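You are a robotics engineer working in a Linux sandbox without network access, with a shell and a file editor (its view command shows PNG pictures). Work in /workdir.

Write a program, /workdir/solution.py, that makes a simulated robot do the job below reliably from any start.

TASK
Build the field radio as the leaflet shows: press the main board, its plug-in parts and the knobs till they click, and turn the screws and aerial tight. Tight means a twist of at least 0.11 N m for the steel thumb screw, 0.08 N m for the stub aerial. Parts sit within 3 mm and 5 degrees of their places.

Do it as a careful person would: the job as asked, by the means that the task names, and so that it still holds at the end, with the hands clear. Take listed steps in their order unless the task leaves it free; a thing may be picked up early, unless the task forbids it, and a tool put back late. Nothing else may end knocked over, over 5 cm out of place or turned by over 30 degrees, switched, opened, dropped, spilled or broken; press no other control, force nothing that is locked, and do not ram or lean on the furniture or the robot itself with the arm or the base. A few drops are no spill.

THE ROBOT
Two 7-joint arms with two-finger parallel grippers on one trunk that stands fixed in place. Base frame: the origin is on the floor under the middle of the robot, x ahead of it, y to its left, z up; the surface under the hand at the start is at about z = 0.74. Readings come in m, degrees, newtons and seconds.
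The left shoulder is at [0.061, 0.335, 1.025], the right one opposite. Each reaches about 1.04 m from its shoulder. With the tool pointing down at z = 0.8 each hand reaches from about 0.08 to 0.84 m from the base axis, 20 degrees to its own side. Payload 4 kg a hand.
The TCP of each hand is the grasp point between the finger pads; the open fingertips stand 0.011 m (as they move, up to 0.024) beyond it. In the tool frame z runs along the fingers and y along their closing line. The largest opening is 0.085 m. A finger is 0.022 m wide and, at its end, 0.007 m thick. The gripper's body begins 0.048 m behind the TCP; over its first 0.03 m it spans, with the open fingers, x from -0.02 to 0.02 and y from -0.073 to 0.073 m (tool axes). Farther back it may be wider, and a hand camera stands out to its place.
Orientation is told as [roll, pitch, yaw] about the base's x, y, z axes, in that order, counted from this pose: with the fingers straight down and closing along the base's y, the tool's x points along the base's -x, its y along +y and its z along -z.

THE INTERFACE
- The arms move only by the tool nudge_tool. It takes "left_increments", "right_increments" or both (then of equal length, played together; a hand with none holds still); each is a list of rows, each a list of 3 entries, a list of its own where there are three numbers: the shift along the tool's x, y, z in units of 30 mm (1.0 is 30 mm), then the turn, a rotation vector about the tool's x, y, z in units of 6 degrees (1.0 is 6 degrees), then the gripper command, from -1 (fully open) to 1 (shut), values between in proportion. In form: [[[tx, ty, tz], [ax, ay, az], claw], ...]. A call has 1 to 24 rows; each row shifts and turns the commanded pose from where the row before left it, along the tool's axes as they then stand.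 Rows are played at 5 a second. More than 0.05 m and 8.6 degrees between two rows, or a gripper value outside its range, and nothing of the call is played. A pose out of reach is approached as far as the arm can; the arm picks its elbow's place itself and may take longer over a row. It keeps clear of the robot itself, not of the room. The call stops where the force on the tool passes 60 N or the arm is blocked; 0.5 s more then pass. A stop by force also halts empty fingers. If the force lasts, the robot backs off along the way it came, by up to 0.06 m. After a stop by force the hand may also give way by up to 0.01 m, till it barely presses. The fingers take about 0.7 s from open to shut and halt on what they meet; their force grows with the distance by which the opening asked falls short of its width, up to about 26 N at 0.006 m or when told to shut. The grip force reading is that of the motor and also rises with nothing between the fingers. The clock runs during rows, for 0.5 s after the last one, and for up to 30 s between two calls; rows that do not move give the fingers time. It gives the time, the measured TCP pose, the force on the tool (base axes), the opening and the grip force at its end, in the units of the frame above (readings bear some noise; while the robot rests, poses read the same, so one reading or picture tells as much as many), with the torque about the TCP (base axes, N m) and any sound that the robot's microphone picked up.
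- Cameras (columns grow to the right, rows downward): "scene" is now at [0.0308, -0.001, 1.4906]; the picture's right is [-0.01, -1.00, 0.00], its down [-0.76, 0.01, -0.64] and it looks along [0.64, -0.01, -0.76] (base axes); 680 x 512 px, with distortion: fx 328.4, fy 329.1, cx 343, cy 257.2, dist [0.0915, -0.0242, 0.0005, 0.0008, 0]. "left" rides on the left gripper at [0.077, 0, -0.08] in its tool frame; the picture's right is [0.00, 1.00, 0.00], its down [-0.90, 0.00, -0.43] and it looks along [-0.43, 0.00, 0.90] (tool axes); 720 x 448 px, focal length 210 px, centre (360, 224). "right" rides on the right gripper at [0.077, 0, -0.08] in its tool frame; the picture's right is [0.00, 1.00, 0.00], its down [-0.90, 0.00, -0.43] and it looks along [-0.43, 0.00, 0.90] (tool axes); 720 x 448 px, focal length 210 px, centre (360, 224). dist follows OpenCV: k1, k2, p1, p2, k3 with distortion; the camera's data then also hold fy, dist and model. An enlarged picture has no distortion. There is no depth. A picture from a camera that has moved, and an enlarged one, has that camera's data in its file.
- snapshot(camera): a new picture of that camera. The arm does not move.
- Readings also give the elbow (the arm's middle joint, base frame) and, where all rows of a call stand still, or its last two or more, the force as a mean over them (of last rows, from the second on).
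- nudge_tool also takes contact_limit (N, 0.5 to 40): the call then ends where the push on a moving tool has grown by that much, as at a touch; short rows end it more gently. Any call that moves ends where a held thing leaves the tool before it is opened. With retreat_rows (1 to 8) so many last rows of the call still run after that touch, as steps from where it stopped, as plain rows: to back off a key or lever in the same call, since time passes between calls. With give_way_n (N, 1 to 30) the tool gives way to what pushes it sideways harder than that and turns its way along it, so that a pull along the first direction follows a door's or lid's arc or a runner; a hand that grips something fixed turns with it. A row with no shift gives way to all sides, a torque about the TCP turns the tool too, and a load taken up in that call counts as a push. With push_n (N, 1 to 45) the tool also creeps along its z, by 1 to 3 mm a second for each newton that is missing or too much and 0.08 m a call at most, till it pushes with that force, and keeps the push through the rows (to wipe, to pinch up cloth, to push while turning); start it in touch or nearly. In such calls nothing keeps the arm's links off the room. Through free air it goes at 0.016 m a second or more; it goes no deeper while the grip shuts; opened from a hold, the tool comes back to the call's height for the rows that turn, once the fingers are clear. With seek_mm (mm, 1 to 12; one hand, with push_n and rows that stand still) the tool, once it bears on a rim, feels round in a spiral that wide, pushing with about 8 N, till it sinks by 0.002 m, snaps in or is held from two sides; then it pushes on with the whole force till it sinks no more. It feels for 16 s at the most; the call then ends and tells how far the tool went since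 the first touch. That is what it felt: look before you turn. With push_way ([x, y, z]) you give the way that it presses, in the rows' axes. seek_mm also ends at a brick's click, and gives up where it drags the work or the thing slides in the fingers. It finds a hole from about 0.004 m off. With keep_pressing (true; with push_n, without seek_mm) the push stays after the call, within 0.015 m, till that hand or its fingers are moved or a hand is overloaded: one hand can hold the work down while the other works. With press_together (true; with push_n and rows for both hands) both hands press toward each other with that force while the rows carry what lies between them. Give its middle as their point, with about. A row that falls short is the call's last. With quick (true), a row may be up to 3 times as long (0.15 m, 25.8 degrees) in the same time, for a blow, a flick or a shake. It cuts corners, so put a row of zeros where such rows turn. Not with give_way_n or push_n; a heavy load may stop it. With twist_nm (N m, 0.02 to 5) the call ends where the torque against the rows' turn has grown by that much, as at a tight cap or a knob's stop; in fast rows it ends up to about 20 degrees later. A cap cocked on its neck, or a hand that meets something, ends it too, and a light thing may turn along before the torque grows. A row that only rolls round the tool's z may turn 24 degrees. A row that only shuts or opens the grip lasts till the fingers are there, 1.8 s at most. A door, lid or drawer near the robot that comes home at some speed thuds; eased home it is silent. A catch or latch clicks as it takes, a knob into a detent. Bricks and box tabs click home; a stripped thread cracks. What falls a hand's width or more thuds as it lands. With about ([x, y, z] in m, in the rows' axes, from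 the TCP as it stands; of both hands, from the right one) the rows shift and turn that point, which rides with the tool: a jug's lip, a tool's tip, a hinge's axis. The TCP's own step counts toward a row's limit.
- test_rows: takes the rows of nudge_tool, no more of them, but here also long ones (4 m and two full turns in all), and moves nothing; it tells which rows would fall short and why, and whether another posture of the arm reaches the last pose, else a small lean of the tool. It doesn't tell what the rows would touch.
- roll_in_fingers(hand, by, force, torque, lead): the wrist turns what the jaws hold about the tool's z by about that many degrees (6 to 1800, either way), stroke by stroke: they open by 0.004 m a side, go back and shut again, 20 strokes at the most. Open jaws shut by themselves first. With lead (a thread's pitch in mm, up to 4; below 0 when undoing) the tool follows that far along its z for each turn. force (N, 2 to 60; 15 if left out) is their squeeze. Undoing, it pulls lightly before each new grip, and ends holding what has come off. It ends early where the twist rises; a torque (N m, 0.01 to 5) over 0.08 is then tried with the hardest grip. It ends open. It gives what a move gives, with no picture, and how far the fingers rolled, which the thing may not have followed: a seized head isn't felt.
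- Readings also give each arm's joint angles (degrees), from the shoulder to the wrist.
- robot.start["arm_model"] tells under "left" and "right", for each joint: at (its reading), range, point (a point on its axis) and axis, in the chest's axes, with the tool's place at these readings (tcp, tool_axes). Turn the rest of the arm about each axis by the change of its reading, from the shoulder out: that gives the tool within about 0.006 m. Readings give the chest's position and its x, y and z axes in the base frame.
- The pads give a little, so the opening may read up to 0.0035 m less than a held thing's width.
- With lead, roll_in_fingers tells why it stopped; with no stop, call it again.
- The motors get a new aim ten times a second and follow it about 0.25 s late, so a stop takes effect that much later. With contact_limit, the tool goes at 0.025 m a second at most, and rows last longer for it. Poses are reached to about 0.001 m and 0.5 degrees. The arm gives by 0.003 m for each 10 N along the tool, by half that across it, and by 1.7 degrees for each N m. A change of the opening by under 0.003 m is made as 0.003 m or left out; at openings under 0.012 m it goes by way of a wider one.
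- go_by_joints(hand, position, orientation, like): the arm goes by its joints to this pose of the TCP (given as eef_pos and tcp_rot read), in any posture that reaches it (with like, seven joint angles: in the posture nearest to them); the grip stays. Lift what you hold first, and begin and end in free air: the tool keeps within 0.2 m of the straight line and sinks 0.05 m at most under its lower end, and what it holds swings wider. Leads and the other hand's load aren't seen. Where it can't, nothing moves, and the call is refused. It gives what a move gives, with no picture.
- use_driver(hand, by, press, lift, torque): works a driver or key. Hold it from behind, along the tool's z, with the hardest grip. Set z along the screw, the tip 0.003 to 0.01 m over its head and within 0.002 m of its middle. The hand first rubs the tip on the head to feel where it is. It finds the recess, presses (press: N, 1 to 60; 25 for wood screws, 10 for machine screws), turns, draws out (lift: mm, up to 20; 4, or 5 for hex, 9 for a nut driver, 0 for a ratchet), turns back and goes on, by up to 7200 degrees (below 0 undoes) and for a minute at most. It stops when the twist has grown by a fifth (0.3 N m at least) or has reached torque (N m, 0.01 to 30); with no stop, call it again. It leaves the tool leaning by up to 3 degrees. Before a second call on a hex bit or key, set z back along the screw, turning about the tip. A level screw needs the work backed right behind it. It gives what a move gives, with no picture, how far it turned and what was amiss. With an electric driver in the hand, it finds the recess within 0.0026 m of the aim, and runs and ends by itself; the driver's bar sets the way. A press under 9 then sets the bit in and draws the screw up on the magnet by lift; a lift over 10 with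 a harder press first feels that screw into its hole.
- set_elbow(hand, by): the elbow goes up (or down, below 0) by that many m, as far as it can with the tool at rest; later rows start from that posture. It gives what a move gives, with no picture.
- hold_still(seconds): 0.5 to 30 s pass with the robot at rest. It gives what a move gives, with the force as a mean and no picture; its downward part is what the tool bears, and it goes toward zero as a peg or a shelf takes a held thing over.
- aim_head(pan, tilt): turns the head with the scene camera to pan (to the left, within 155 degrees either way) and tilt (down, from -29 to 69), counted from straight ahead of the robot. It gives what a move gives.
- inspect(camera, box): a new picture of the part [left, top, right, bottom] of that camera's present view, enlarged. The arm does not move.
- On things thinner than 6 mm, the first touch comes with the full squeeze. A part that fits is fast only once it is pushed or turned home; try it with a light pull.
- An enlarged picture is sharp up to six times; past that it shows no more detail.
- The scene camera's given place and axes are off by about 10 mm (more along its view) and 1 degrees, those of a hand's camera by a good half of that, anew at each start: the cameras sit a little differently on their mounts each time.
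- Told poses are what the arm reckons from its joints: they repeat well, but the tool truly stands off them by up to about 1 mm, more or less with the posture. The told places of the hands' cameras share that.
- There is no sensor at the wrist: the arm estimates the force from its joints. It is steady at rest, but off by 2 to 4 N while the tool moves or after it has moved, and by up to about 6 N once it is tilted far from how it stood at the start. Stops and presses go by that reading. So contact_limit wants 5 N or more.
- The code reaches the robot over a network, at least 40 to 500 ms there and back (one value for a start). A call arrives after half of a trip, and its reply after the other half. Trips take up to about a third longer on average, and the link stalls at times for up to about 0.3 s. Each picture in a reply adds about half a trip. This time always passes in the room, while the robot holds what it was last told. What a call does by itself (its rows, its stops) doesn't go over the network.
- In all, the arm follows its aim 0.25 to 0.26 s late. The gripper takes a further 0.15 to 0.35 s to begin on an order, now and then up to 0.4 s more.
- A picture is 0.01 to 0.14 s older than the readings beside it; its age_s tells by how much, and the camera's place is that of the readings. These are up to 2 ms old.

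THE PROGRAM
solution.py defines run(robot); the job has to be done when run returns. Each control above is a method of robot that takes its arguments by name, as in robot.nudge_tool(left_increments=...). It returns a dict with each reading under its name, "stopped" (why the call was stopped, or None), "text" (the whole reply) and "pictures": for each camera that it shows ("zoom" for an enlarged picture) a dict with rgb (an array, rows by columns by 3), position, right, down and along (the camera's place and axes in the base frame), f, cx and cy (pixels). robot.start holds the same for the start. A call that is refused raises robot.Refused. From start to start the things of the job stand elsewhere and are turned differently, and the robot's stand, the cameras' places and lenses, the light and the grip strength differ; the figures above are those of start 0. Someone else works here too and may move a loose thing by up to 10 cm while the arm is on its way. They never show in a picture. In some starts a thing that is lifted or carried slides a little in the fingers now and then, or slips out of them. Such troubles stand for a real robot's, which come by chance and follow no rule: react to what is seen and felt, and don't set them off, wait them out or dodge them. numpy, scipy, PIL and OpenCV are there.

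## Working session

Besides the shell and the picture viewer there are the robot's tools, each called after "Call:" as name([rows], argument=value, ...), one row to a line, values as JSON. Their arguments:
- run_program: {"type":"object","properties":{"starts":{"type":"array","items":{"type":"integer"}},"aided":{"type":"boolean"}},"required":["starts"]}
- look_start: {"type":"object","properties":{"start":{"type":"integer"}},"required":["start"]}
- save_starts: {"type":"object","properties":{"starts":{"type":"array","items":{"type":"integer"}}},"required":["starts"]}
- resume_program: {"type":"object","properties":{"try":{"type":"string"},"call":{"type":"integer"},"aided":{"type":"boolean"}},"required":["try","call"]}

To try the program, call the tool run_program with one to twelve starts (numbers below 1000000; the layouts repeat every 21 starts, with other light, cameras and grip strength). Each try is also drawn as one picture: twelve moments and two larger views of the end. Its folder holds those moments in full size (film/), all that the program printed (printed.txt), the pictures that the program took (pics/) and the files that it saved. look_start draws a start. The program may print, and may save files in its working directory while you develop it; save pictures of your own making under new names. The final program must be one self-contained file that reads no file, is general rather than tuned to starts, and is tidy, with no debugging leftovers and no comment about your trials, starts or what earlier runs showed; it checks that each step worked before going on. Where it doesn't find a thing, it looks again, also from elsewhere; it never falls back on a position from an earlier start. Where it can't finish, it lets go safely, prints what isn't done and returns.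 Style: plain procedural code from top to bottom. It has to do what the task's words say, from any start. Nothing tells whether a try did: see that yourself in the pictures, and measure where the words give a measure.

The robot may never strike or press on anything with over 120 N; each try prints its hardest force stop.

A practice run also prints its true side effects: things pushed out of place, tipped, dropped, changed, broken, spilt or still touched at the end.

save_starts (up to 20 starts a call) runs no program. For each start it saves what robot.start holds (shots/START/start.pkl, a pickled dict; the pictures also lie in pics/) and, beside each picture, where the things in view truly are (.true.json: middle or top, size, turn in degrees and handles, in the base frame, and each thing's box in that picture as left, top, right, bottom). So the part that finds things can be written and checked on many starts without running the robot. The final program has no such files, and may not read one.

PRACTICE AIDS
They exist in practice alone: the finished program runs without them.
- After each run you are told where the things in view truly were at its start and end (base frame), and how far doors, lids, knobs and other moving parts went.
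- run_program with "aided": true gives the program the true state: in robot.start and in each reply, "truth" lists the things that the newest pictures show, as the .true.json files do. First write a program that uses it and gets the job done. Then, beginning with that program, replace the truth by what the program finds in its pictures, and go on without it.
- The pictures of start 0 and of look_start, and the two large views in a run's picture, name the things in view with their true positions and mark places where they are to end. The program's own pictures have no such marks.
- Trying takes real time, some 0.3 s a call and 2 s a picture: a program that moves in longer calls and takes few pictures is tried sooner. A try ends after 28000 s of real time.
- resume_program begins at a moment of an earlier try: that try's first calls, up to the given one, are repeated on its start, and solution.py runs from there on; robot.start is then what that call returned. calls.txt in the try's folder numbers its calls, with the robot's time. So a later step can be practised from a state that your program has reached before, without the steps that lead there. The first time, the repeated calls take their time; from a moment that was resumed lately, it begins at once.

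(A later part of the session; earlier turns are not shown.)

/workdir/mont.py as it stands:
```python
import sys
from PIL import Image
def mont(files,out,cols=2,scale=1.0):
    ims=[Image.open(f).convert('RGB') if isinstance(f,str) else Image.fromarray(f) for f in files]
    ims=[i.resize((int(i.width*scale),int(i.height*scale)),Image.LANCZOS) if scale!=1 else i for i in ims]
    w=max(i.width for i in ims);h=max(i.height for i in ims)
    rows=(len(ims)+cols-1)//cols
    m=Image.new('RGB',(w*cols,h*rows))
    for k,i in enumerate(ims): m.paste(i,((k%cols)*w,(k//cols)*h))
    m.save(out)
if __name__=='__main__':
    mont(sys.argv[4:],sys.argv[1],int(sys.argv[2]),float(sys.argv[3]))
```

```bash
cd /workdir && sed -n 1,330p src/h_*.py
```

```text
# ---------------------------------------------------------------- looking closely

def round_about(point, width):
    return point + box(width, width, -width / 4, width / 4)


def blocked(job, target, sights, *but):
    """Which of these lines of sight from a target are blocked."""
    return clearance(padded(relief_of(job, *but), 5), target + sights[:, None] * np.linspace(0.1, 1, 40)[:, None]) < 0


def stereo_views(job, hand, tool, thing):
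    """Two near views of a thing from different sides, with the hand turned as it is at the tool pose."""
    target = middle_of(thing)
    offsets = grid(span(100, 25), span(100, 25), (40, 60, 80, 105, 130))
    tools = pose(offsets) @ tool
    across, down, ahead = apply(inverse(tools @ MOUNT), target).T
    sights = apply(tools, MOUNT[:3, 3]) - target
    cost = (np.linalg.norm(sights, axis=1) / 80 + (angle_between(sights, Z) - 40).clip(0) / 15 + np.linalg.norm(offsets, axis=1) / 200
            + 10 * (np.abs(across / ahead) - 0.7).clip(0) + 10 * (np.abs(down / ahead + 0.35) - 0.3).clip(0)
            + 2 * blocked(job, target, sights, thing))
    usable = np.flatnonzero(in_reach(hand, tools, 2) & (headroom(job, hand, tools) > 15))
    if len(usable) < 2:
        job['beyond'][hand].append(tool)
        raise Trouble(f'the {hand} hand finds no room to look')
    pairs = cost[usable, None] + 1.2 * cost[usable] - angle_between(sights[usable, None], sights[usable]).clip(max=28) / 6
    views = []
    for i in np.unravel_index(pairs.argmin(), pairs.shape):
        travel(job, hand, tools[usable[i]])
        views.append(picture(job, hand, round_about(target, thing['model']['size'].max() + 25)))
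    return views


def stands_up(T):
    return T[2, 2] > 0.94


def rolled_up(kind, T):
    """A round thing that lies on its side, told with its x axis upward."""
    lying = (kind == 'buzzer' or MODELS[kind]['fold'] == ROUND) and abs(T[2, 2]) < 0.94
    return T @ spin(lying * np.degrees(np.arctan2(T[2, 1], T[2, 0])))


def at_rest(job, kind, T):
    """The pose nearest to T in which a thing would lie at rest, in the bar or on the level."""
    m, ups, T = MODELS[kind], ways_to_rest(kind), rolled_up(kind, T)
    for perch in perches(job, kind):
        if apart(m, T, perch) < 7:
            return perch
    T = about(swing(T[:3, :3] @ ups[(ups @ T[2, :3]).argmax()], Z), apply(T, m['middle'])) @ T
    return shift(z=-clearance(job['ground'], apply(T, m['corners']))) @ T


def fit_lying(job, views, thing):
    """The pose of a loose thing near its noted place, and how sure that is; lying at rest counts in favour of a pose."""
    kind, m, middle = thing['kind'], thing['model'], middle_of(thing)
    free, level = (1, 1, 1, 3, 3, 3), (1.5, 1.5, 0.4, 0.2, 0.2, 4)
    found = [polish(views, m, [thing['pose']], (3, 3, 3, 6, 6, 6))[0], fit_at(job, views, kind, middle)[0]]
    found = [T for T in found if T is not None]
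    resting = [at_rest(job, kind, T) for T in [thing['pose'], *found]]
    if kind not in UPRIGHT:
        poses = shift(*middle[:2], job['ground'][cells_of(middle)]) @ laid_down(m, ways_to_rest(kind), 7.5)
        resting += [rolled_up(kind, T) for T in best_of(views, m, poses, grid(span(9, 1.5), span(9, 1.5), [0]), 0.8, 4, 2.5)]
    fits = [(settle(views, m, T, free), 0) for T in found]
    fits += [(settle(views, m, refine(views, m, T, level, (2, 1.2, 0.8)), level), 0.1) for T in resting]
    poses, favour = map(np.array, zip(*fits))
    score = np.mean([[scores([view], m, T[None], grid(span(1, 0.5), span(1, 0.5), [0])).max() for T in poses] for view in views], 0)
    merit = np.array([support(views, m, T) for T in poses]) + 0.5 * score / max(score.max(), CLEAR[kind])
    DEV['fits'] = [(versus(kind, T), round(float(support(views, m, T)), 2), round(s)) for T, s in zip(poses, score)] #dev
    best = (merit + favour).argmax()
    return poses[best], merit[best]


def pads_shown(views, m, T):
    """How clearly the views show the gold pads of a module where this pose puts them."""
    total = 0
    for view in views:
        gold = np.log(view['image'] + 12) @ np.float32((0, 1.5, -1))
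        for dot in m['dots'][~hidden_by(m, m['dots'] + 0.1 * Z, apply(inverse(T), view['pose'][:3, 3]))]:
            middle, ring = (project(view, apply(T, dot + rod(width, 0, 0, sides=12))) for width in (0.8, 2.6))
            if shown(view, ring).all():
                middle, ring = (gold[tuple(uv.round().astype(int).T[::-1])] for uv in (middle, ring))
                total += np.clip((middle.max() - np.median(ring)) / 0.2 - 1, -1, 1)
    return total


def look_closely(job, hand, thing, tool):
    """Measures where a loose thing lies."""
    kind, m, middle, before = thing['kind'], thing['model'], middle_of(thing), thing['pose']
    take_turn(job, hand)
    set_claw(job, hand, 85)
    views = stereo_views(job, hand, tool, thing)
    T, merit = fit_lying(job, views, thing)
    keep('close', views, kind=kind, T=T, score=merit, before=before) #dev
    log('close', kind, round(merit, 2), 'moved', (apply(T, m['middle']) - middle).round(1), versus(kind, T)) #dev
    if merit < (0.95 if kind in UPRIGHT else 0.7):
        job['mistaken'].append((kind, middle))
        lose(thing, middle)
        raise Trouble(f'the {kind} is not where it was')
    thing['plug seen'] &= np.linalg.norm(apply(T, m['middle']) - middle) < 4
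    if thing['plug seen']:
        T = min(T @ spin(np.arange(0, 360, 2)), key=lambda twin: gap(twin, before)[1])
    elif kind in ('tuner', 'display') and stands_up(T):
        T = max(T @ spin([0, 180]), key=lambda twin: pads_shown(views, m, twin)) @ spin(180 * thing['reversed'])
        log('pads', [round(float(pads_shown(views, m, T @ spin(way))), 1) for way in (0, 180)], versus(kind, T)) #dev
    put(thing, rolled_up(kind, T))
    update_relief(job)


def look_at_plug(job, hand, thing):
    """Finds from a low view of its square plug how the standing buzzer is turned."""
    m, T = thing['model'], thing['pose']
    sights = apply(spin(np.arange(0, 360, 30)), (1, 0, 0.5))
    sights = np.vstack([sights * distance for distance in (150, 190, 240)])
    cost = np.linalg.norm(sights, axis=1) / 60 + 9 * blocked(job, T[:3, 3], sights, thing)
    view = look(job, hand, zip(T[:3, 3] + sights, cost), round_about(middle_of(thing), 30))
    thing['plug seen'] = True
    if view:
        T = refine([view], m, T, (1, 1, 0.5, 1, 1, 1), (1.2, 0.8, 0.5))
        view['screens'] = [(model(m['solids'][1:]), T)]
        plug, turns = model(m['solids'][:1], 0.4), spin(np.arange(0, 90, 3))
        merit = np.array([support([view], plug, twin, 0.35) for twin in T @ turns])
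        merit += 0.5 * (np.roll(merit, 1) + np.roll(merit, -1))
        keep('plug', [view], kind='buzzer', T=T) #dev
        put(thing, thing['pose'] @ turns[merit.argmax()])
        log('plug', merit.round(2), versus('buzzer', thing['pose'])) #dev


def fit_held(view, m, held):
    """How a thing sits between the fingers, by a view in the tool's frame.

    One view tells little of depth, so the likelier mishaps are preferred: none, or a slide downward.
    """
    pinch = (fingertip(view['opening']) - 4) * Z
    sight, down = unit(np.array([pinch - view['pose'][:3, 3], -view['tool'][2, :3]]) * (1, 0, 1))
    aside = np.cross(Y, sight)
    reaches = (2, 1.2, 0.7, 0.5) if m['size'].max() > 100 else (1, 0.6, 0.4)
    mishaps = np.r_[grid([0], span(3.6, 1.2), [0]), grid(np.arange(2.5, 11, 1.5), [0], [0]), grid([0, 3], [0], (-18, -12, -6, 6, 12, 18))]
    fits, merit = [], []
    for slide, step, pitch in mishaps:
        start = pose(slide * down + step * aside) @ about(turn(pitch * Y), pinch) @ held
        fits.append(refine([view], m, start, (0.6, 0.4, 0.12, 1, 0.5, 1), reaches, np.c_[aside, Y, sight]))
        moved = fits[-1] @ inverse(held)
        off = np.linalg.norm((apply(moved, pinch) - pinch - slide * down) * (1, 0, 1))
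        odds = 0.04 * off ** 2 / (1 + off / 2) + 0.07 * (slide > 0) + 0.004 * slide + 0.015 * abs(rotvec_of(moved)[1])
        merit.append(support([view], m, fits[-1], 0.4) - odds)
    DEV['held'] = mishaps[np.argmax(merit)], round(merit[3], 2), round(max(merit), 2) #dev
    return fits[np.argmax(merit)] if max(merit) > 0.15 else held


def measure_held(job, hand):
    thing, held = job['held'][hand]
    m = thing['model']
    view = picture(job, hand, round_about(apply(tool_of(job, hand) @ held, m['middle']), m['size'].max() + 8))
    view['pose'] = inverse(view['tool']) @ view['pose']
    view['screens'] = [(job['radio'], inverse(view['tool']) @ case_of(job)['pose'])]
    job['held'][hand] = thing, fit_held(view, m, held)
    keep('held', [view], kind=thing['kind'], T=job['held'][hand][1], before=held) #dev
    log('held', thing['kind'], *DEV['held'], six_of(job['held'][hand][1] @ inverse(held), apply(held, m['middle'])), versus(thing['kind'], view['tool'] @ job['held'][hand][1])) #dev
    check_hold(job, hand)


def followed(job, views, m, T):
    """Where a thing stands now that stood on the mat at T; None if the views don't show it."""
    for view in views:
        if view['load']:
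            blank(view, view['load'][0]['model']['solids'], view['tool'] @ view['load'][1], 4)
    spread = (1.5, 1.5, 1, 0.3, 0.3, 0.7)
    T = shift(*T[:2, 3], job['mat'][2, 3]) @ spin(rotvec_of(T)[2])
    fit = settle(views, m, best_fit(views, m, [T, refine(views, m, T, spread, (3, 2, 1.5))], spread), spread)
    if support(views, m, fit) < 0.5:
        fit = best_fit(views, m, [fit, home_in(views, m, T, 14)[0]], spread)
    keep('followed', views, kind='bar' if m is MODELS['bar'] else 'radio', T=fit, before=T, parts=[(t['kind'], t['seat']) for t in fitted(job)]) #dev
    log('bar' if m is MODELS['bar'] else 'radio', round(support(views, m, fit), 2), six_of(fit @ inverse(T), T[:3, 3]), 'at', fit[:3, 3].round(1)) #dev
    return fit if support(views, m, fit) > 0.25 else None


def measure_base(job, base, views):
    """Finds anew where the bar stands, or the case with all that is fitted to it."""
    if base['kind'] == 'bar':
        T = followed(job, views, base['model'], base['pose'])
        if T is None:
            lose(base, middle_of(base))
            raise Trouble('the bar is not where it was')
        put(base, T)
    elif (T := followed(job, views, job['radio'], base['pose'])) is not None:
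        for thing in fitted(job):
            put(thing, T @ thing['seat'])
    update_relief(job)


# ---------------------------------------------------------------- taking and putting down

def above_by(job, hand, tool):
    return tool_of(job, hand)[2, 3] - tool[2, 3]


def sink(job, hand, tool, limit):
    """Moves over a pose and then straight down to it, ready to stop at a touch; tells how far it fell short.

    A long way down is aimed anew near its end if the arm has strayed, as it may when stretched out.
    """
    for goal in [shift(z=9) @ tool] * int(above_by(job, hand, tool) > 18) + [tool]:
        over = shift(z=above_by(job, hand, goal) - 2) @ goal
        if play(job, hand, np.concatenate([straight(tool_of(job, hand), over), straight(over, goal, 4)]), contact_limit=limit)['stopped']:
            break
        if goal is not tool and gap(tool_of(job, hand), goal)[0] < 1.3:
            job['tool'][hand] = goal
    return above_by(job, hand, tool)


def lower(job, hand, tool, limit):
    height = np.clip(-headroom(job, hand, tool), 20, 60)
    travel(job, hand, shift(z=height) @ tool)
    return sink(job, hand, tool, limit)


def rise(job, hand, height=40):
    play(job, hand, drawn_in(hand, straight(tool_of(job, hand), shift(z=height) @ tool_of(job, hand), 12)))


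def press(job, hand, force, **options):
    """Pushes down; a hard push is aimed a little inward, since the arm gives outward."""
    tool = tool_of(job, hand)
    way = unit(-Z - 0.15 * (force > 12) * unit(arm_of(hand, tool) * (1, 1, 0)))
    stay(job, hand, 8, push_n=force, push_way=(way @ tool[:3, :3]).tolist(), **options)


def pick_up(job, thing, seats):
    """Takes hold of a thing with a grip that serves to bring it nearer to a seat."""
    kind, plan = thing['kind'], plan_for(job, thing, seats)
    for _ in range(4):
        hand = plan['hand']
        look_closely(job, hand, thing, plan['tool'])
        if (seat := seat_under(job, thing, seats)) is not None:
            return seat_in(job, thing, seat)
        if kind == 'buzzer' and stands_up(thing['pose']) and not thing['plug seen']:
            look_at_plug(job, hand, thing)
            plan = plan_for(job, thing, seats)
            continue
        plan = plan_for(job, thing, seats, hand)
        if plan['hand'] == hand and gap(plan['tool'], tool_of(job, hand))[1] < 40:
            break
    hand, opening = plan['hand'], plan['width'] + plan['spare']
    take_turn(job, hand)
    set_claw(job, hand, opening)
    short = lower(job, hand, plan['tool'], 10)
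    if short < 2:
        grip(job, hand, 0)
    log('pick', kind, hand, 'short', round(short, 1), 'width', plan['width'], round(opening_of(job, hand), 1), 'lean', lean_of(plan['tool']).round(), 'spare', plan['spare'], 'off', six_of(inverse(plan['tool']) @ tool_of(job, hand), np.zeros(3))) #dev
    if short >= 2 or abs(opening_of(job, hand) - plan['width'] + 1) > (10 if plan['rough'] else 4):
        grip(job, hand, opening)
        rise(job, hand)
        thing['misses'] += 1
        job['beyond'][hand] += [plan['tool']] * (thing['misses'] > 1)
        if thing['misses'] % 3 == 0:
            lose(thing, middle_of(thing))
        raise Trouble(f'the fingers missed the {kind}')
    thing['taken at'] = tool_of(job, hand)
    off = about(inverse(thing['taken at']) @ plan['start'] @ plan['grip'], -20 * Z)
    job['held'][hand] = thing, about(step_of(np.r_[off[:3, 3], rotvec_of(off)] * (1, 0, 1, 0, 1, 0)), 20 * Z) @ inverse(plan['grip'])
    put(thing, None)
    update_relief(job)
    rise(job, hand, 35)
    measure_held(job, hand)
    if plan['rough']:
        set_down(job, hand, plan['goal'])


def let_go(job, hand):
    thing, held = job['held'][hand]
    put(thing, tool_of(job, hand) @ held)
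    job['held'][hand] = None
    update_relief(job)
    grip(job, hand, opening_of(job, hand) + TIGHT)
    rise(job, hand)


def line_up(job, hand, base, seat):
    """Holds the thing just above a seat, which is given in the frame of its base; gives the tool's pose when it is home."""
    thing, views = job['held'][hand][0], []
    m = thing['model']
    lift = 5 - clearance(padded(relief_of(job), 2), apply(base['pose'] @ seat, m['edges'][:, 0]))
    for height in (lift + 35, lift):
        travel(job, hand, shift(z=height) @ base['pose'] @ seat @ inverse(job['held'][hand][1]))
        measure_held(job, hand)
        if thing['kind'] != 'lid':
            views.append(picture(job, hand, round_about(apply(base['pose'], seat[:3, 3]), max(100, m['size'].max() + 60))))
            measure_base(job, base, views)
    return base['pose'] @ seat @ inverse(job['held'][hand][1])


def feed_in(job, hand, home, rim):
    """Lowers the held thing into an opening whose rim would stop it that far from home; tells whether it found the way in."""
    job['click'] = False
    short = sink(job, hand, shift(z=-1) @ home, 6) - 1
    log('FEED', job['held'][hand][0]['kind'], 'short', round(short, 1), 'rim', rim, 'lean', lean_of(home).round(), 'off', (tool_of(job, hand) - home)[:2, 3].round(1)) #dev
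    if rim - 1.5 < short < rim + 3:
        press(job, hand, 10, seek_mm=3)
        log('SOUGHT', 'short', round(above_by(job, hand, home), 1), 'off', (tool_of(job, hand) - home)[:2, 3].round(1)) #dev
        aside = np.linalg.norm((tool_of(job, hand) - home)[:2, 3])
        return job['click'] or aside < 5 and above_by(job, hand, home) < max(short - 1.5, rim - 0.7)
    return short < rim


def set_down(job, hand, place):
    """Puts the held thing on the mat, or a screw into the bar."""
    kind = job['held'][hand][0]['kind']
    if kind == 'screw' and stands_up(place):
        bar = named(job, 'bar')[0]
        landed = feed_in(job, hand, line_up(job, hand, bar, inverse(bar['pose']) @ place), 9)
    else:
        travel(job, hand, shift(z=25) @ place @ inverse(job['held'][hand][1]))
        measure_held(job, hand)
        short = sink(job, hand, shift(z=-2) @ place @ inverse(job['held'][hand][1]), 5) - 2
        log('set down, short', round(short, 1)) #dev
        landed = short < 6 + 4 * len(job['spoilt'])
    if not landed:
        rise(job, hand)
        job['spoilt'].append(place[:3, 3])
        raise Trouble(f'the {kind} could not be put down there')
    let_go(job, hand)


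def put_aside(job, hand):
    """Puts the held thing on the handiest free place, or else back where it was taken from."""
    thing, held = job['held'][hand]
    places = resting_places(job, thing)
```

```bash
cd /workdir && sed -n 331,630p src/h_*.py
```

```text
    tools = places @ inverse(held)
    cost = strain(job, hand, tools) + np.linalg.norm(tools[:, :3, 3] - tool_of(job, hand)[:3, 3], axis=1) / 500
    i = np.isfinite(cost)
    cost[i] += crowding(room_round(job, thing), tools[i], np.full(i.sum(), round(opening_of(job, hand))), False)
    if np.isfinite(cost).any():
        return set_down(job, hand, places[cost.argmin()])
    lower(job, hand, thing['taken at'], 5)
    let_go(job, hand)


# ---------------------------------------------------------------- the leaflet's steps

# In the leaflet's order: each part's seats in the case, and how far above them the rim of its opening would stop it.
BOARD, LID = shift(*BOARD_AT, 10.3), shift(z=32)
SEATS = {'board': [BOARD],
         'processor': [BOARD @ shift(-18, 0, 2.6)], 'tuner': [BOARD @ shift(-52, 0, 2.6)], 'display': [BOARD @ shift(56, 0, 2.6)],
         'crystal': [BOARD @ shift(5, 0, 2.6)], 'buzzer': [BOARD @ shift(25, 0, 2.6)],
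         'battery': [shift(*BAY_AT, 4)], 'shield': [BOARD @ shift(-52, 0, 1.6)],
         'lid': [LID],
         'screw': [LID @ shift(x, y, -2) for x, y in CORNERS],
         'knob': [LID @ shift(x, y, 9.5) for x, y in SHAFTS],
         'aerial': [LID @ shift(*STUD_AT, 10)]}
RIMS = {'board': 4.5, 'battery': 6.8, 'shield': 3.9, 'lid': 4, 'screw': 8.7, 'knob': 9.5}
SILENT = ('battery', 'lid')
# These are pushed home with the fingertips, since a grip can't push them hard or squarely enough.
BROAD = ('processor', 'tuner', 'display', 'shield')
# The degrees that each thread takes at least; a twist that rises sooner is tried again with a straighter grip.
THREADS = {'screw': 1950, 'aerial': 1350}
PRESS_AT = {'board': (5, 0, 9.6), 'processor': (0, 3, 11), 'lid': (-5, 10, 37)}


def case_of(job):
    return named(job, 'case')[0]


def free_seats(job, kind):
    """All the poses in which a part of this kind may still be fitted."""
    taken = [thing['seat'] for thing in named(job, kind) if thing['seat'] is not None]
    seats = [seat for seat in SEATS[kind] if all(gap(seat, other)[0] > 1 for other in taken)]
    return np.concatenate([twins_of(MODELS[kind], case_of(job)['pose'] @ seat) for seat in seats])


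def on_show(job):
    """The fitted things that the lid doesn't hide."""
    closed = any(thing['kind'] == 'lid' for thing in fitted(job))
    return [thing for thing in fitted(job) if not closed or thing['kind'] in ('case', 'lid', 'screw', 'knob', 'aerial')]


def update_radio(job):
    job['radio'] = model([carried(s, thing['seat']) for thing in on_show(job) for s in thing['model']['solids']], 2)
    update_relief(job)


def seat_in(job, thing, seat):
    thing['seat'] = seat
    put(thing, case_of(job)['pose'] @ seat)
    update_radio(job)


def seat_under(job, thing, seats):
    """That one of the seats, in the case's frame, in which a thing stands already; or None."""
    seat = seats[apart({**thing['model'], 'fold': 1}, thing['pose'], seats).argmin()]
    x, y, z = apply(inverse(seat), thing['pose'][:3, 3])
    if np.hypot(x, y) < 2 and z < (7.5 if thing['kind'] in TORQUES else 2) and gap(seat, thing['pose'])[1] < 12:
        return inverse(case_of(job)['pose']) @ seat


def unseat(job, thing):
    lose(thing, middle_of(thing))
    update_radio(job)
    raise Trouble(f"the {thing['kind']} is not in its place")


def sits_right(job, views, thing):
    """Whether the views show a fitted thing all the way down in its seat."""
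    m, screens = thing['model'], [(other['model'], other['pose']) for other in on_show(job) if other is not thing]
    views = [{**view, 'screens': screens} for view in views]
    fits = [refine(views, m, shift(z=z) @ thing['pose'], (0.6, 0.6, 1, 2, 2, 2), (1, 0.7, 0.5)) for z in (0, 2.5, 5, 7.5)]
    merit = np.array([support(views, m, T) for T in fits]) - (0, 0.05, 0.05, 0.05)
    log('sits', thing['kind'], merit.round(2), six_of(fits[merit.argmax()] @ inverse(thing['pose']), middle_of(thing)), versus(thing['kind'], thing['pose'])) #dev
    return merit.max() > 0.3 and apart(m, thing['pose'], fits[merit.argmax()]) < 2


def confirm(job, hand, thing):
    views = [picture(job, hand, round_about(middle_of(thing), max(100, thing['model']['size'].max() + 30)))]
    measure_base(job, case_of(job), views)
    thing['fast'] = sits_right(job, views, thing)


def review(job):
    """Looks the radio over from two sides; what doesn't seem to sit right will be pressed or turned again."""
    case = case_of(job)
    middle, points = case['pose'][:3, 3], apply(case['pose'], box(230, 130, 0, 60))
    hand = 'left' if middle[1] > 0 else 'right'
    views = [look(job, hand, [(middle + (-back, side * away, 210), 0) for back in (60, 120) for away in (60, 110)], points) for side in (-1, 1)]
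    views = [view for view in views if view]
    if views:
        measure_base(job, case, views)
        hidden = ['case'] + ['tuner'] * bool(named(job, 'shield')[0]['fast'])
        for thing in on_show(job):
            thing['fast'] &= thing['kind'] in hidden or sits_right(job, views, thing)


def turn_tight(job, hand, thing):
    """Rolls a screw or the aerial in the fingers till the twist is reached, and leaves it."""
    kind, (middle, _, width, _) = thing['kind'], PINCHES[thing['kind']][0]
    for _ in range(9):
        text = call(job, 'roll_in_fingers', hand=hand, by=540, torque=TORQUES[kind], lead=1.0)['text']
        thing['rolled'] += sum(map(float, re.findall(r'fingers rolled: ([\d.]+)', text)))
        tight = 'rose to the torque' in text
        log('ROLLED', kind, 'axis off', (apply(tool_of(job, hand), (fingertip(width) - 5) * Z) - apply(thing['pose'], middle)).round(1), 'lean', lean_of(tool_of(job, hand)).round(1)) #dev
        tight = tight or DEV.get('quick', lambda job, thing: False)(job, thing) #dev
        if tight or 'nothing' in text:
            break
        set_claw(job, hand, width + ROOMY)
        move(job, hand, pose(apply(thing['pose'], middle), tool_of(job, hand)[:3, :3]) @ shift(z=5 - fingertip(width)), contact_limit=10)
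    grip(job, hand, 85 if kind == 'aerial' else width + ROOMY)
    rise(job, hand, 80 if kind == 'aerial' else 40)
    if not tight:
        unseat(job, thing)


def back_out(job, hand, home):
    """Withdraws a thing that did not go in; every other time, a keyed one is taken to be the wrong way round."""
    thing, held = job['held'][hand]
    rise(job, hand)
    thing['misfits'] += 1
    if thing['kind'] in ('tuner', 'display') and thing['misfits'] % 2 == 0:
        thing['reversed'] ^= True
        job['held'][hand] = thing, held @ spin(180)
    if thing['misfits'] % 3 == 0:
        job['beyond'][hand] += [home] * (thing['misfits'] > 3)
        thing['plug seen'] = False
        raise Trouble(f"the {thing['kind']} did not go in")


def insert(job, hand, goal):
    """Fits the held thing into its seat."""
    thing, case = job['held'][hand][0], case_of(job)
    kind, seat = thing['kind'], inverse(case['pose']) @ goal
    home = line_up(job, hand, case, seat)
    checkpoint(job, 'lined up ' + kind) #dev
    if not feed_in(job, hand, home, RIMS.get(kind, 7)):
        return back_out(job, hand, home)
    if kind in TORQUES:
        press(job, hand, 5)
        log('PRESSED', kind, 'short', round(above_by(job, hand, home), 1)) #dev
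        job['held'][hand], thing['rolled'] = None, 0
        seat_in(job, thing, seat)
        turn_tight(job, hand, thing)
        if thing['rolled'] > THREADS[kind]:
            confirm(job, hand, thing)
        return
    press(job, hand, 12 if kind in SILENT else 20)
    if not job['click'] and kind not in SILENT + BROAD:
        press(job, hand, 28)
    log('PRESSED', kind, job['click'], 'short', round(above_by(job, hand, home), 1)) #dev
    down = above_by(job, hand, home) < 2
    let_go(job, hand)
    seat_in(job, thing, seat)
    thing['clicked'] = job['click']
    if down and (thing['clicked'] or kind in SILENT) and kind not in BROAD:
        confirm(job, hand, thing)


def handiest(job, tools, extra):
    """Of these tool poses, leaned at need, the one that either hand takes most easily."""
    options = [(hand, leaned(hand, tools)) for hand in HANDS]
    costs = np.array([strain(job, hand, poses) + lean_of(poses) / 4 + extra(poses) for hand, poses in options])
    h, i = np.unravel_index(costs.argmin(), costs.shape)
    if not np.isfinite(costs[h, i]):
        raise Trouble('no hand gets there')
    return HANDS[h], options[h][1][i]


def come_over(job, hand, tool, opening):
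    """Brings the empty hand above a pose at the radio and looks; gives that pose as the radio now stands."""
    case = case_of(job)
    local = inverse(case['pose']) @ tool
    take_turn(job, hand)
    set_claw(job, hand, opening)
    travel(job, hand, shift(z=45) @ tool)
    measure_base(job, case, [picture(job, hand, round_about(apply(tool, 24 * Z), 110))])
    return case['pose'] @ local


def secure(job, thing):
    """Turns a fitted thing tight once more, or presses it home with the fingertips and feels how high it stands."""
    kind, upright = thing['kind'], spin(np.arange(0, 360, 15)) @ DOWN
    if kind in TORQUES:
        middle, _, width, _ = PINCHES[kind][0]
        hand, tool = handiest(job, pose(apply(thing['pose'], middle)) @ upright @ shift(z=5 - fingertip(width)), lambda poses: 0)
        tool = come_over(job, hand, tool, 85 if kind == 'aerial' else width + ROOMY)
        if sink(job, hand, tool, 10) > 4:
            rise(job, hand)
            unseat(job, thing)
        turn_tight(job, hand, thing)
    else:
        tips, top = gripper_points(0)[0], apply(thing['pose'], PRESS_AT.get(kind, thing['model']['size'] * Z))
        relief = relief_of(job)
        hand, tool = handiest(job, pose(top) @ upright @ shift(z=-fingertip(0)), lambda poses: -clearance(padded(relief, 1), apply(poses, tips)))
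        tool = come_over(job, hand, shift(z=-clearance(relief, apply(tool, tips))) @ tool, 0)
        job['click'] = thing['clicked'] or kind in SILENT
        if sink(job, hand, shift(z=-5) @ tool, 6) > 1:
            press(job, hand, 15 if kind in SILENT else 34)
            if not job['click']:
                press(job, hand, 42)
        thing['clicked'] = job['click']
        height = above_by(job, hand, tool)
        log('FELT', kind, job['click'], round(height, 1), versus(kind, thing['pose'])) #dev
        rise(job, hand)
        if not -3.5 < height < 2:
            unseat(job, thing)
    thing['fast'] = True


def work_left(job):
    """The kinds of part, in the leaflet's order, that are not all fast yet."""
    return [kind for kind in SEATS if sum(thing['fast'] for thing in named(job, kind)) < len(SEATS[kind])]


def hand_with(job, thing):
    return next((hand for hand in HANDS if job['held'][hand] and job['held'][hand][0] is thing), None)


def advance(job, kind):
    """Does the next bit of work on the parts of one kind."""
    things = [thing for thing in named(job, kind) if not thing['fast'] and (thing['pose'] is not None or hand_with(job, thing))]
    if not any(hand_with(job, thing) for thing in things):
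        free_hands(job)
        if kind == 'screw' and missing(job, 'bar'):
            return search(job, 'bar')
        if strayed(job, kind) or not things:
            return search(job, kind)
    thing = min(things, key=lambda thing: (not hand_with(job, thing), thing['seat'] is None, thing['troubles'], 'taken at' not in thing))
    job['at work'], hand = thing, hand_with(job, thing)
    if thing['seat'] is not None:
        secure(job, thing)
    elif hand:
        plan = plan_for(job, thing, free_seats(job, kind), hand)
        (insert if plan['seated'] else set_down)(job, hand, plan['goal'])
    else:
        pick_up(job, thing, free_seats(job, kind))
    if thing['fast']:
        forget_setbacks(job)
        if kind in ('shield', 'aerial') and kind not in job['reviewed']:
            job['reviewed'].append(kind)
            review(job)


def free_hands(job):
    for hand in HANDS:
        if job['held'][hand]:
            put_aside(job, hand)


def attempt(step, job, *arguments):
    """Tells whether a step went through."""
    try:
        step(job, *arguments)
    except Trouble as trouble:
        print(f'Trouble: {trouble}.')
        log('TROUBLE', trouble) #dev
        update_relief(job)
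        return False
    return True


def build(job):
    steps = dict.fromkeys(SEATS, 0)
    while (kinds := work_left(job)) and steps[kinds[0]] < 25 + 12 * len(SEATS[kinds[0]]) and job['vain searches'] < 5:
        steps[kinds[0]] += 1
        job['at work'] = None
        checkpoint(job, kinds[0]) #dev
        if not attempt(advance, job, kinds[0]):
            if job['at work']:
                job['at work']['troubles'] += 1
            attempt(free_hands, job)


def finish(job):
    any(attempt(free_hands, job) for _ in range(4))
    for hand in HANDS:
        attempt(park, job, hand)
    print(f"Not done: {', '.join(work_left(job))}." if work_left(job) else 'The radio is built.')


def run(robot):
    job = new_job(robot)
    if any(attempt(survey, job) for _ in range(3)):
        build(job)
    finish(job)
```

```bash
cd /workdir && cat devhooks.py dev.py e6.py e7.py lg.sh; ls runs/019_start27/ck | tail -3; tail -8 runs/019_start27/log.txt; free -m
```

```text
# DEV HOOKS
import pickle, os, time, zlib, traceback
np.set_printoptions(precision=2, suppress=True, linewidth=250)
DEV = {'calls': 0, 'n': 0, 'time': 0, 'truth': [], 'cpu': time.process_time(), 'wall': time.time()}
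START = int(os.getcwd().split('start')[-1].split('_')[0]) if 'start' in os.getcwd() else -1
def log(*a):
    with open('log.txt', 'a') as f: print(f"[{DEV['calls']} {DEV['time']:.0f}s w{time.time() - DEV['wall']:.0f}]", *a, file=f)
def six_of(D, at):
    return np.r_[apply(D, at) - at, rotvec_of(D)].round(1)
def keep(tag, views, **data):
    DEV['n'] += 1
    os.makedirs('k', exist_ok=True)
    vs = [{**{a: b for a, b in v.items() if a not in ('image', 'rgb', 'colours', 'around', 'mask', 'load', 'screens')}, 'png': cv2.imencode('.jpg', v['rgb'], [cv2.IMWRITE_JPEG_QUALITY, 98, cv2.IMWRITE_JPEG_SAMPLING_FACTOR, cv2.IMWRITE_JPEG_SAMPLING_FACTOR_444])[1],
           'mask': cv2.imencode('.png', v['mask'])[1], 'load': v['load'] and (v['load'][0]['kind'], v['load'][1])} for v in views]
    pickle.dump(dict(views=vs, truth=DEV['truth'], **data), open(f"k/{DEV['calls']:04d}_{tag}_{data.get('kind', '')}.pkl", 'wb'))
def trace(job, name, arguments, reply):
    DEV['calls'] += 1
    DEV['time'] = reply.get('time', DEV['time'])
    if reply.get('pictures') and 'truth' in reply: DEV['truth'] = reply['truth']
    options = {k: v for k, v in arguments.items() if not k.endswith('increments') and k != 'push_way'}
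    with open('texts.txt', 'a') as f: print(DEV['calls'], name, options, reply['text'], file=f)
    if name in ('inspect', 'snapshot'): return
    if name == 'test_rows':
        if 'every row' not in reply['text']: log('test_rows', reply['text'][:300].replace('\n', ' '))
        return
    extra = [l for l in reply['text'].split('\n') if not re.match(r'(time|left_|right_|chest|head pan|truth|left joints|right joints)', l)]
    if (options and list(options) != ['contact_limit']) or (reply['stopped'] and 'as much as was asked' not in reply['text']) or 'heard' in reply['text']:
        hand = arguments.get('hand') or ('left' if 'left_increments' in arguments else 'right')
        log(' ', name, options, hand, (1000 * np.array(reply[hand + '_eef_pos'])).round(1), 'F', np.array(reply[hand + '_contact_force']), 'w', round(1000 * reply[hand + '_gripper_width'], 1), '|', ' '.join(extra)[:400])
def versus(kind, T):
    m = MODELS[kind]; c = apply(T, m['middle'] - (0, 0, 2 * (kind == 'lid')))
    ts = [t for t in DEV['truth'] if kind in t['name'] and 'centre' in t]
    if not ts: return ''
    t = min(ts, key=lambda t: np.linalg.norm(1000 * np.array(t['centre']) - c))
    yaw = np.degrees(np.arctan2(T[1, 0], T[0, 0])); period = 360 / m['fold']
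    dyaw = '' if m['fold'] == ROUND or t.get('tilt', 0) > 45 else f" yaw {(yaw - t['yaw'] + period / 2) % period - period / 2:.0f}"
    return f"<err {(c - 1000 * np.array(t['centre'])).round(1)}{dyaw} tilt {angle_between(T[:3, 2], Z):.0f}/{t.get('tilt')}>"
def state_of(job):
    things = [{k: v for k, v in t.items() if k not in ('model', 'imprint')} for t in job['things']]
    held = {h: v and ([t is v[0] for t in job['things']].index(True), v[1]) for h, v in job['held'].items()}
    big = ('ground', 'bench', 'bare mat')
    state = {k: v for k, v in job.items() if k not in ('robot', 'things', 'padded relief', 'held', 'dbg', 'radio', 'at work') + big}
    state['now'] = {k: v for k, v in job['now'].items() if k not in ('pictures', 'text')}
    return state, things, held, DEV['calls'], zlib.compress(pickle.dumps({k: job[k] for k in big}), 1)
def checkpoint(job, tag=''):
    os.makedirs('ck', exist_ok=True)
    pickle.dump(state_of(job), open(f"ck/{DEV['calls']:04d}.pkl", 'wb'))
    log('==', tag, 'cpu', round(time.process_time() - DEV['cpu']))
def revive(state):
    job, things, held, DEV['calls'], blob = state
    job.update(pickle.loads(zlib.decompress(blob)))
    job.update(things=[{**new_thing(t['kind'], t['pose']), **t} for t in things])
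    job['held'] = {h: v and (job['things'][v[0]], v[1]) for h, v in held.items()}
    job['at work'] = None
    for k, v in {'click': False, 'vain searches': 0, 'spoilt': []}.items(): job.setdefault(k, v)
    update_radio(job)
    return job
def restore(robot, path):
    job = revive(pickle.load(open(path, 'rb')))
    job['robot'] = robot
    return job
import glob,pickle,numpy as np,cv2
np.set_printoptions(precision=2,suppress=True,linewidth=170)
def keep(*a,**k): pass
def log(*a): print(*a)
for _f in sorted(glob.glob('/workdir/src/[a-h]_*.py')): exec(compile(open(_f).read(),_f,'exec'))
from mont import mont
def mkview(p,D=np.eye(4)):
    A=np.stack([p['right'],p['down'],p['along']],1);u,_,vt=np.linalg.svd(A)
    told=pose(np.array(p['position'])*1000,u@vt)
    return dict(told=told,pose=told@D,f=p['f'],centre=np.array([p['cx'],p['cy']])+OFF,rgb=p['rgb'],image=cv2.GaussianBlur(p['rgb'].astype(np.float32),(0,0),0.8),hand=p.get('hand'))
OFF=-0.5
def overlay(view,items,k=1,crop=None):
    im=cv2.resize(view['rgb'],None,fx=k,fy=k,interpolation=cv2.INTER_CUBIC)
    allp=[]
    for n,(m,T) in enumerate(items):
        i=visible_edges(m,apply(inverse(T),view['pose'][:3,3]))
        uv=(project(view,apply(T,m['edges'][i,0]))+0.5)*k-0.5; allp.append(uv)
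        for u,v in uv:
            if abs(u)<1e4 and abs(v)<1e4: cv2.circle(im,(int(round(u*4)),int(round(v*4))),3,[(255,0,255),(0,255,0),(255,255,0),(0,255,255)][n%4],-1,cv2.LINE_AA,2)
    if crop:
        c=(allp[0].min(0)+allp[0].max(0))/2
        im=cv2.getRectSubPix(im,(crop,crop),(float(np.clip(round(c[0]),0,im.shape[1]-1))+0.5*(crop%2==0),float(np.clip(round(c[1]),0,im.shape[0]-1))+0.5*(crop%2==0)))
    return im
def dims(obs,m,reaches=(0.8,0.5),label=None):
    """obs: list of (view,T,others). prints per-solid corrections"""
    for k,s in enumerate(m['solids']):
        for part in ('hull','hollow'):
            if s[part] is None: continue
            pts=s[part].points;lo,hi=pts.min(0),pts.max(0);c=(lo+hi)/2;sz=np.maximum(hi-lo,1e-3)
            own=(m['edge_owner']==k)
            n_out=len(edge_samples(s['hull'],m['spacing']));idx=np.flatnonzero(own)
            idx=idx[:n_out] if part=='hull' else idx[n_out:]
            x=np.zeros(7)
            def deform(x):
                mm=dict(m);e=m['edges'].copy();q=(e[idx,0]-c)/sz
                e[idx,0]+=np.c_[x[0]+q[:,0]*(x[2]+x[6]*q[:,1]),x[1]+q[:,1]*x[3],x[4]*(0.5-q[:,2])+x[5]*(0.5+q[:,2])]
                mm['edges']=e;return mm
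            ms=[match_edges(v,m,T,reaches[0],o) for v,T,o in obs]
            def err(x):
                mm=deform(x);return np.concatenate([edge_errors(v,mm,T,a)[np.isin(a['index'],idx)] for (v,T,o),a in zip(obs,ms) if a])
            w0=np.concatenate([a['weight'][np.isin(a['index'],idx)] for a in ms if a])
            if len(w0)<5: continue
            e=err(x);J=np.stack([(err(d*0.01)-e)/0.01 for d in np.eye(7)],1)
            for wd in (0.8,0.5,0.3,0.2,0.15,0.15):
                w=w0/(1+((e+J@x)/wd)**2)**2
                H=J.T@(J*w[:,None])+np.eye(7)*0.05
                x=-np.linalg.solve(H,J.T@(w*e))
            sd=0.15*np.sqrt(np.diag(np.linalg.inv(H)))
            val=[c[0]+x[0],c[1]+x[1],sz[0]+x[2],sz[1]+x[3],lo[2]+x[4],hi[2]+x[5],x[6]]
            print(f"{k:2d} {s['material']:7s}{part:7s} n={w.sum():5.0f} "+' '.join(f"{n}={v:7.2f}{'?' if d>0.15 else ' '}({dv:+.2f})" for n,v,dv,d in zip(('x','y','w','d','z0','z1','tap'),val,x,sd)))
def calib(views,objs,reaches=(6,4,3,2,1.4,1,0.7,0.5),D0=None,spreadobj=(10,10,10,3,3,3)):
    """views: list of (view,objindex); objs: list of [m,T]; one camera"""
    D0=np.eye(4) if D0 is None else D0
    def scene(x):
        D=D0@step_of(x[:6]);Ts=[T@step_of(x[6+6*i:12+6*i]) for i,(m,T) in enumerate(objs)]
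        return [(dict(v,pose=v['told']@D),objs[i][0],Ts[i],()) for v,i in views]
    x=adjust(scene,np.array([5,5,5,1,1,1]+list(spreadobj)*len(objs),float),reaches)
    return D0@step_of(x[:6]),[T@step_of(x[6+6*i:12+6*i]) for i,(m,T) in enumerate(objs)]
def six(T): return np.r_[T[:3,3],rotvec_of(T)]
def tri(obs,T=np.eye(4)):
    A=np.zeros((3,3));b=np.zeros(3)
    for v,uv in obs:
        d=unit(v['pose'][:3,:3]@np.r_[(np.array(uv)-v['centre'])/v['f'],1]);P=np.eye(3)-np.outer(d,d);A+=P;b+=P@v['pose'][:3,3]
    p=np.linalg.solve(A,b);return apply(inverse(T),p),np.array([np.linalg.norm(project(v,p)-uv) for v,uv in obs]).max()
def onplane(v,uv,z,T=np.eye(4)):
    C=inverse(T)@v['pose'];d=C[:3,:3]@np.r_[(np.array(uv)-v['centre'])/v['f'],1];return C[:3,3]+d*(z-C[2,3])/d[2]
def load(run):
    d=pickle.load(open(f'/workdir/runs/{run}/survey.pkl','rb'))
    for v in d['views']:
        v['rgb']=cv2.imdecode(v.pop('png'),1);v['image']=cv2.GaussianBlur(v['rgb'].astype(np.float32),(0,0),0.8)
    return d
def prep(d):
    cast={h:mat_tint(np.vstack([v['rgb'] for v in d['views'] if v['hand']==h and v['tag']=='start'])) for h in('left','right')}
    for v in d['views']:
        ray=v['pose'][:3,:3]@np.r_[(np.array(v['rgb'].shape[1::-1])/2-v['centre'])/v['f'],1]
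        v['scale']=v['f']/((760-v['pose'][2,3])/ray[2]) if v['tag']!='pads' else v['f']/110
        v['cast']=cast[v['hand']];v['around']=surroundings(v['rgb'],v['scale']);remask(v)
    return d
def remask(v):
    v['mask']=np.zeros(v['rgb'].shape[:2],np.uint8);blank(v,pad_solids(v['opening'])+finger_solids(v['opening']),v['tool'],v['f']/50)
import os
RUNS=['010_start0']+sorted([os.path.basename(os.path.dirname(f)) for f in glob.glob('/workdir/runs/011_*/survey.pkl')],key=lambda r:int(r[9:]))+['010_start2','010_start11']
NAMES={'battery':'battery','lid':'lid','board':'main board','tuner':'tuner','processor':'processor','display':'display','crystal':'crystal','buzzer':'buzzer','shield':'shield','screw':'screw','knob':'knob','aerial':'aerial'}
def loadcal(r):
    d=load(r);cal=pickle.load(open('/workdir/cal.pkl','rb'))[r]
    for v in d['views']: v['pose']=v['told']@cal[v['hand']][0]
    prep(d)
    d['case']={h:cal[h][1] for h in cal}
    d['things']=[(k,np.array(t['centre'])*1000,t) for t in d['truth'] for k,n in NAMES.items() if n in t['name']]
    return d
def crop(v,m,T,size=60,px=200,draw=True):
    c=project(v,apply(T,m['middle']));k=px/(size*v['f']/np.linalg.norm(apply(T,m['middle'])-v['pose'][:3,3]))
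    M=np.array([[k,0,px/2-k*c[0]],[0,k,px/2-k*c[1]]]);im=cv2.warpAffine(v['rgb'],M,(px,px),flags=cv2.INTER_CUBIC)
    if draw:
        i=visible_edges(m,apply(inverse(T),v['pose'][:3,3]))
        for u in (project(v,apply(T,m['edges'][i,0]))-c)*k+px/2: cv2.circle(im,(int(round(u[0]*4)),int(round(u[1]*4))),2,(255,0,255),-1,cv2.LINE_AA,2)
    return im
def loadk(path):
    d=pickle.load(open(path,'rb'));DEV['truth']=d['truth'] if isinstance(d['truth'],list) else list(d['truth'].values())
    for v in d['views']:
        v['rgb']=cv2.imdecode(v.pop('png'),1);v['mask']=cv2.imdecode(v['mask'],0)
        v['image']=cv2.GaussianBlur(v['rgb'].astype(np.float32),(0,0),0.8);v['around']=surroundings(v['rgb'],v['scale'])
        if v.get('load'): v['load']=({'kind':v['load'][0],'model':MODELS[v['load'][0]]},v['load'][1])
    return d
def six_of(D, at):
    return np.r_[apply(D, at) - at, rotvec_of(D)].round(1)
def save(name,ims,cols=2):
    h=max(i.shape[0] for i in ims);w=max(i.shape[1] for i in ims);rows=-(-len(ims)//cols)
    out=np.zeros((h*rows,w*cols,3),np.uint8)
    for n,i in enumerate(ims): out[n//cols*h:n//cols*h+i.shape[0],n%cols*w:n%cols*w+i.shape[1]]=i
    cv2.imwrite(f'/workdir/v/{name}.png',out[...,::-1])
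def label(im,text,y=14):
    im=np.ascontiguousarray(im);cv2.putText(im,text,(3,y),0,0.42,(0,0,0),3);cv2.putText(im,text,(3,y),0,0.42,(255,255,0),1);return im
def shade(v,im):
    im=im.copy();im[v['mask']>0]=im[v['mask']>0]*0.6+np.array([60,0,0]);return im
DEV={'truth':[]}
_h=open('/workdir/devhooks.py').read()
import zlib
for _n in ('versus','state_of','revive'): exec(re.search(r'^def '+_n+r'\(.*?(?=^def )',_h,re.S|re.M).group(0))
def checkpoint(*a): pass
def restore(path): return revive(pickle.load(open(path,'rb')))
def relief_image(job):
    r=relief_of(job);im=cv2.applyColorMap(np.uint8((r-735).clip(0,63)*4),cv2.COLORMAP_TURBO)[...,::-1]
    return im[100:800,100:1650][::-1,::-1]
def reframe(views):
    """old saved views -> new convention; needs all views of a run"""
    for h in HANDS:
        vs=[v for v in views if v['hand']==h and 'told' in v]
        if not vs: continue
        off=np.median([(v['told']@inverse(MOUNT))[:3,3]-v['tool'][:3,3] for v in vs],0)
        for v in vs:
            v['tool']=pose(-off)@v.pop('told')@inverse(MOUNT);v['pose']=v['tool']@MOUNT
    return views
_attempt = attempt
def attempt(step, job, *arguments):
    try:
        return _attempt(step, job, *arguments)
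    except Exception:
        log('CRASH', traceback.format_exc()[-1200:].replace('\n', ' | '))
        DEV['crashes'] = DEV.get('crashes', 0) + 1
        if DEV['crashes'] > 4: job['vain searches'] = 9
        return False
_survey = survey
def survey(job):
    _survey(job)
    log([(t['kind'], middle_of(t).round().tolist()) for t in job['things']], [six_of(job['lens'][h]['error'], np.zeros(3)) for h in HANDS])
_call = call
def call(job, name, **arguments):
    if name == 'roll_in_fingers' and arguments['torque'] == TORQUES['screw']: arguments['by'] = 100
    return _call(job, name, **arguments)
def _quick(job, thing):
    if thing['kind'] == 'screw':
        thing['rolled'] = 9999
        return True
DEV['quick'] = _quick
_sits = sits_right
def sits_right(job, views, thing):
    return _sits(job, views, thing) or thing['kind'] == 'screw'
#!/bin/bash
# lg.sh run [from] [to] [pattern]
grep -v '^  File\|^    \|^Traceback\|^$' /workdir/runs/$1/log.txt | sed -E "s/(left|right) joints allow a turn about the tool's z of: \[[^]]*\]//g; s/: the force on the tool changed by as much as was asked; the commanded pose now lies on the row's line, as far along as the tool got//; s/nudge_tool //; s/([0-9]\.[0-9]{2})[0-9]+/\1/g; s/\.0,/,/g; s/\.0\]/]/g; s/'//g; s/  +/ /g" | awk -v a=${2:-0} -v b=${3:-99999} '{n=substr($1,2)+0; if(substr($1,1,1)!="[") n=last; last=n; if(n>=a&&n<=b) print}' | grep -E "${4:-.}" | cut -c1-${W:-260}
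0200.pkl
0204.pkl
0211.pkl
[202 380s w959] PRESSED display True short -0.4
[204 384s w967] == display cpu 158
[207 388s w975] radio 0.71 [-0.4  0.2  0.7  0.3  0.5 -0.2] at [704.6 170.  752.6]
[210 397s w991]   nudge_tool {'push_n': 34} left [715.  125.6 806.4] F [-7.1  2.7 35.4] w 0.0 | 
[210 397s w991] FELT display True -0.8 <err [-0.4 -0.1  0.1] yaw -0 tilt 1/0>
[211 399s w996] == crystal cpu 159
[211 399s w1054] route crystal 18.7 [('right', [782.0, -193.0, 759.0], 4), ('right', [662.0, -116.0, 758.0], 0), ('left', [662.0, -116.0, 758.0], 50), ('left', [584.0, 173.0, 752.0], 40), ('left', [584.0, 173.0, 752.0], 0), ('left', [715.0, 177.0, 765.0], 1)]
[218 439s w1103] close crystal 1.36 moved [-0.4  0.8 -0.1] <err [-1.1  0.2  0.4] tilt 90/90>
               total        used        free      shared  buff/cache   available
Mem:            3984         366        3241          13         609        3618
Swap:              0           0           0
```

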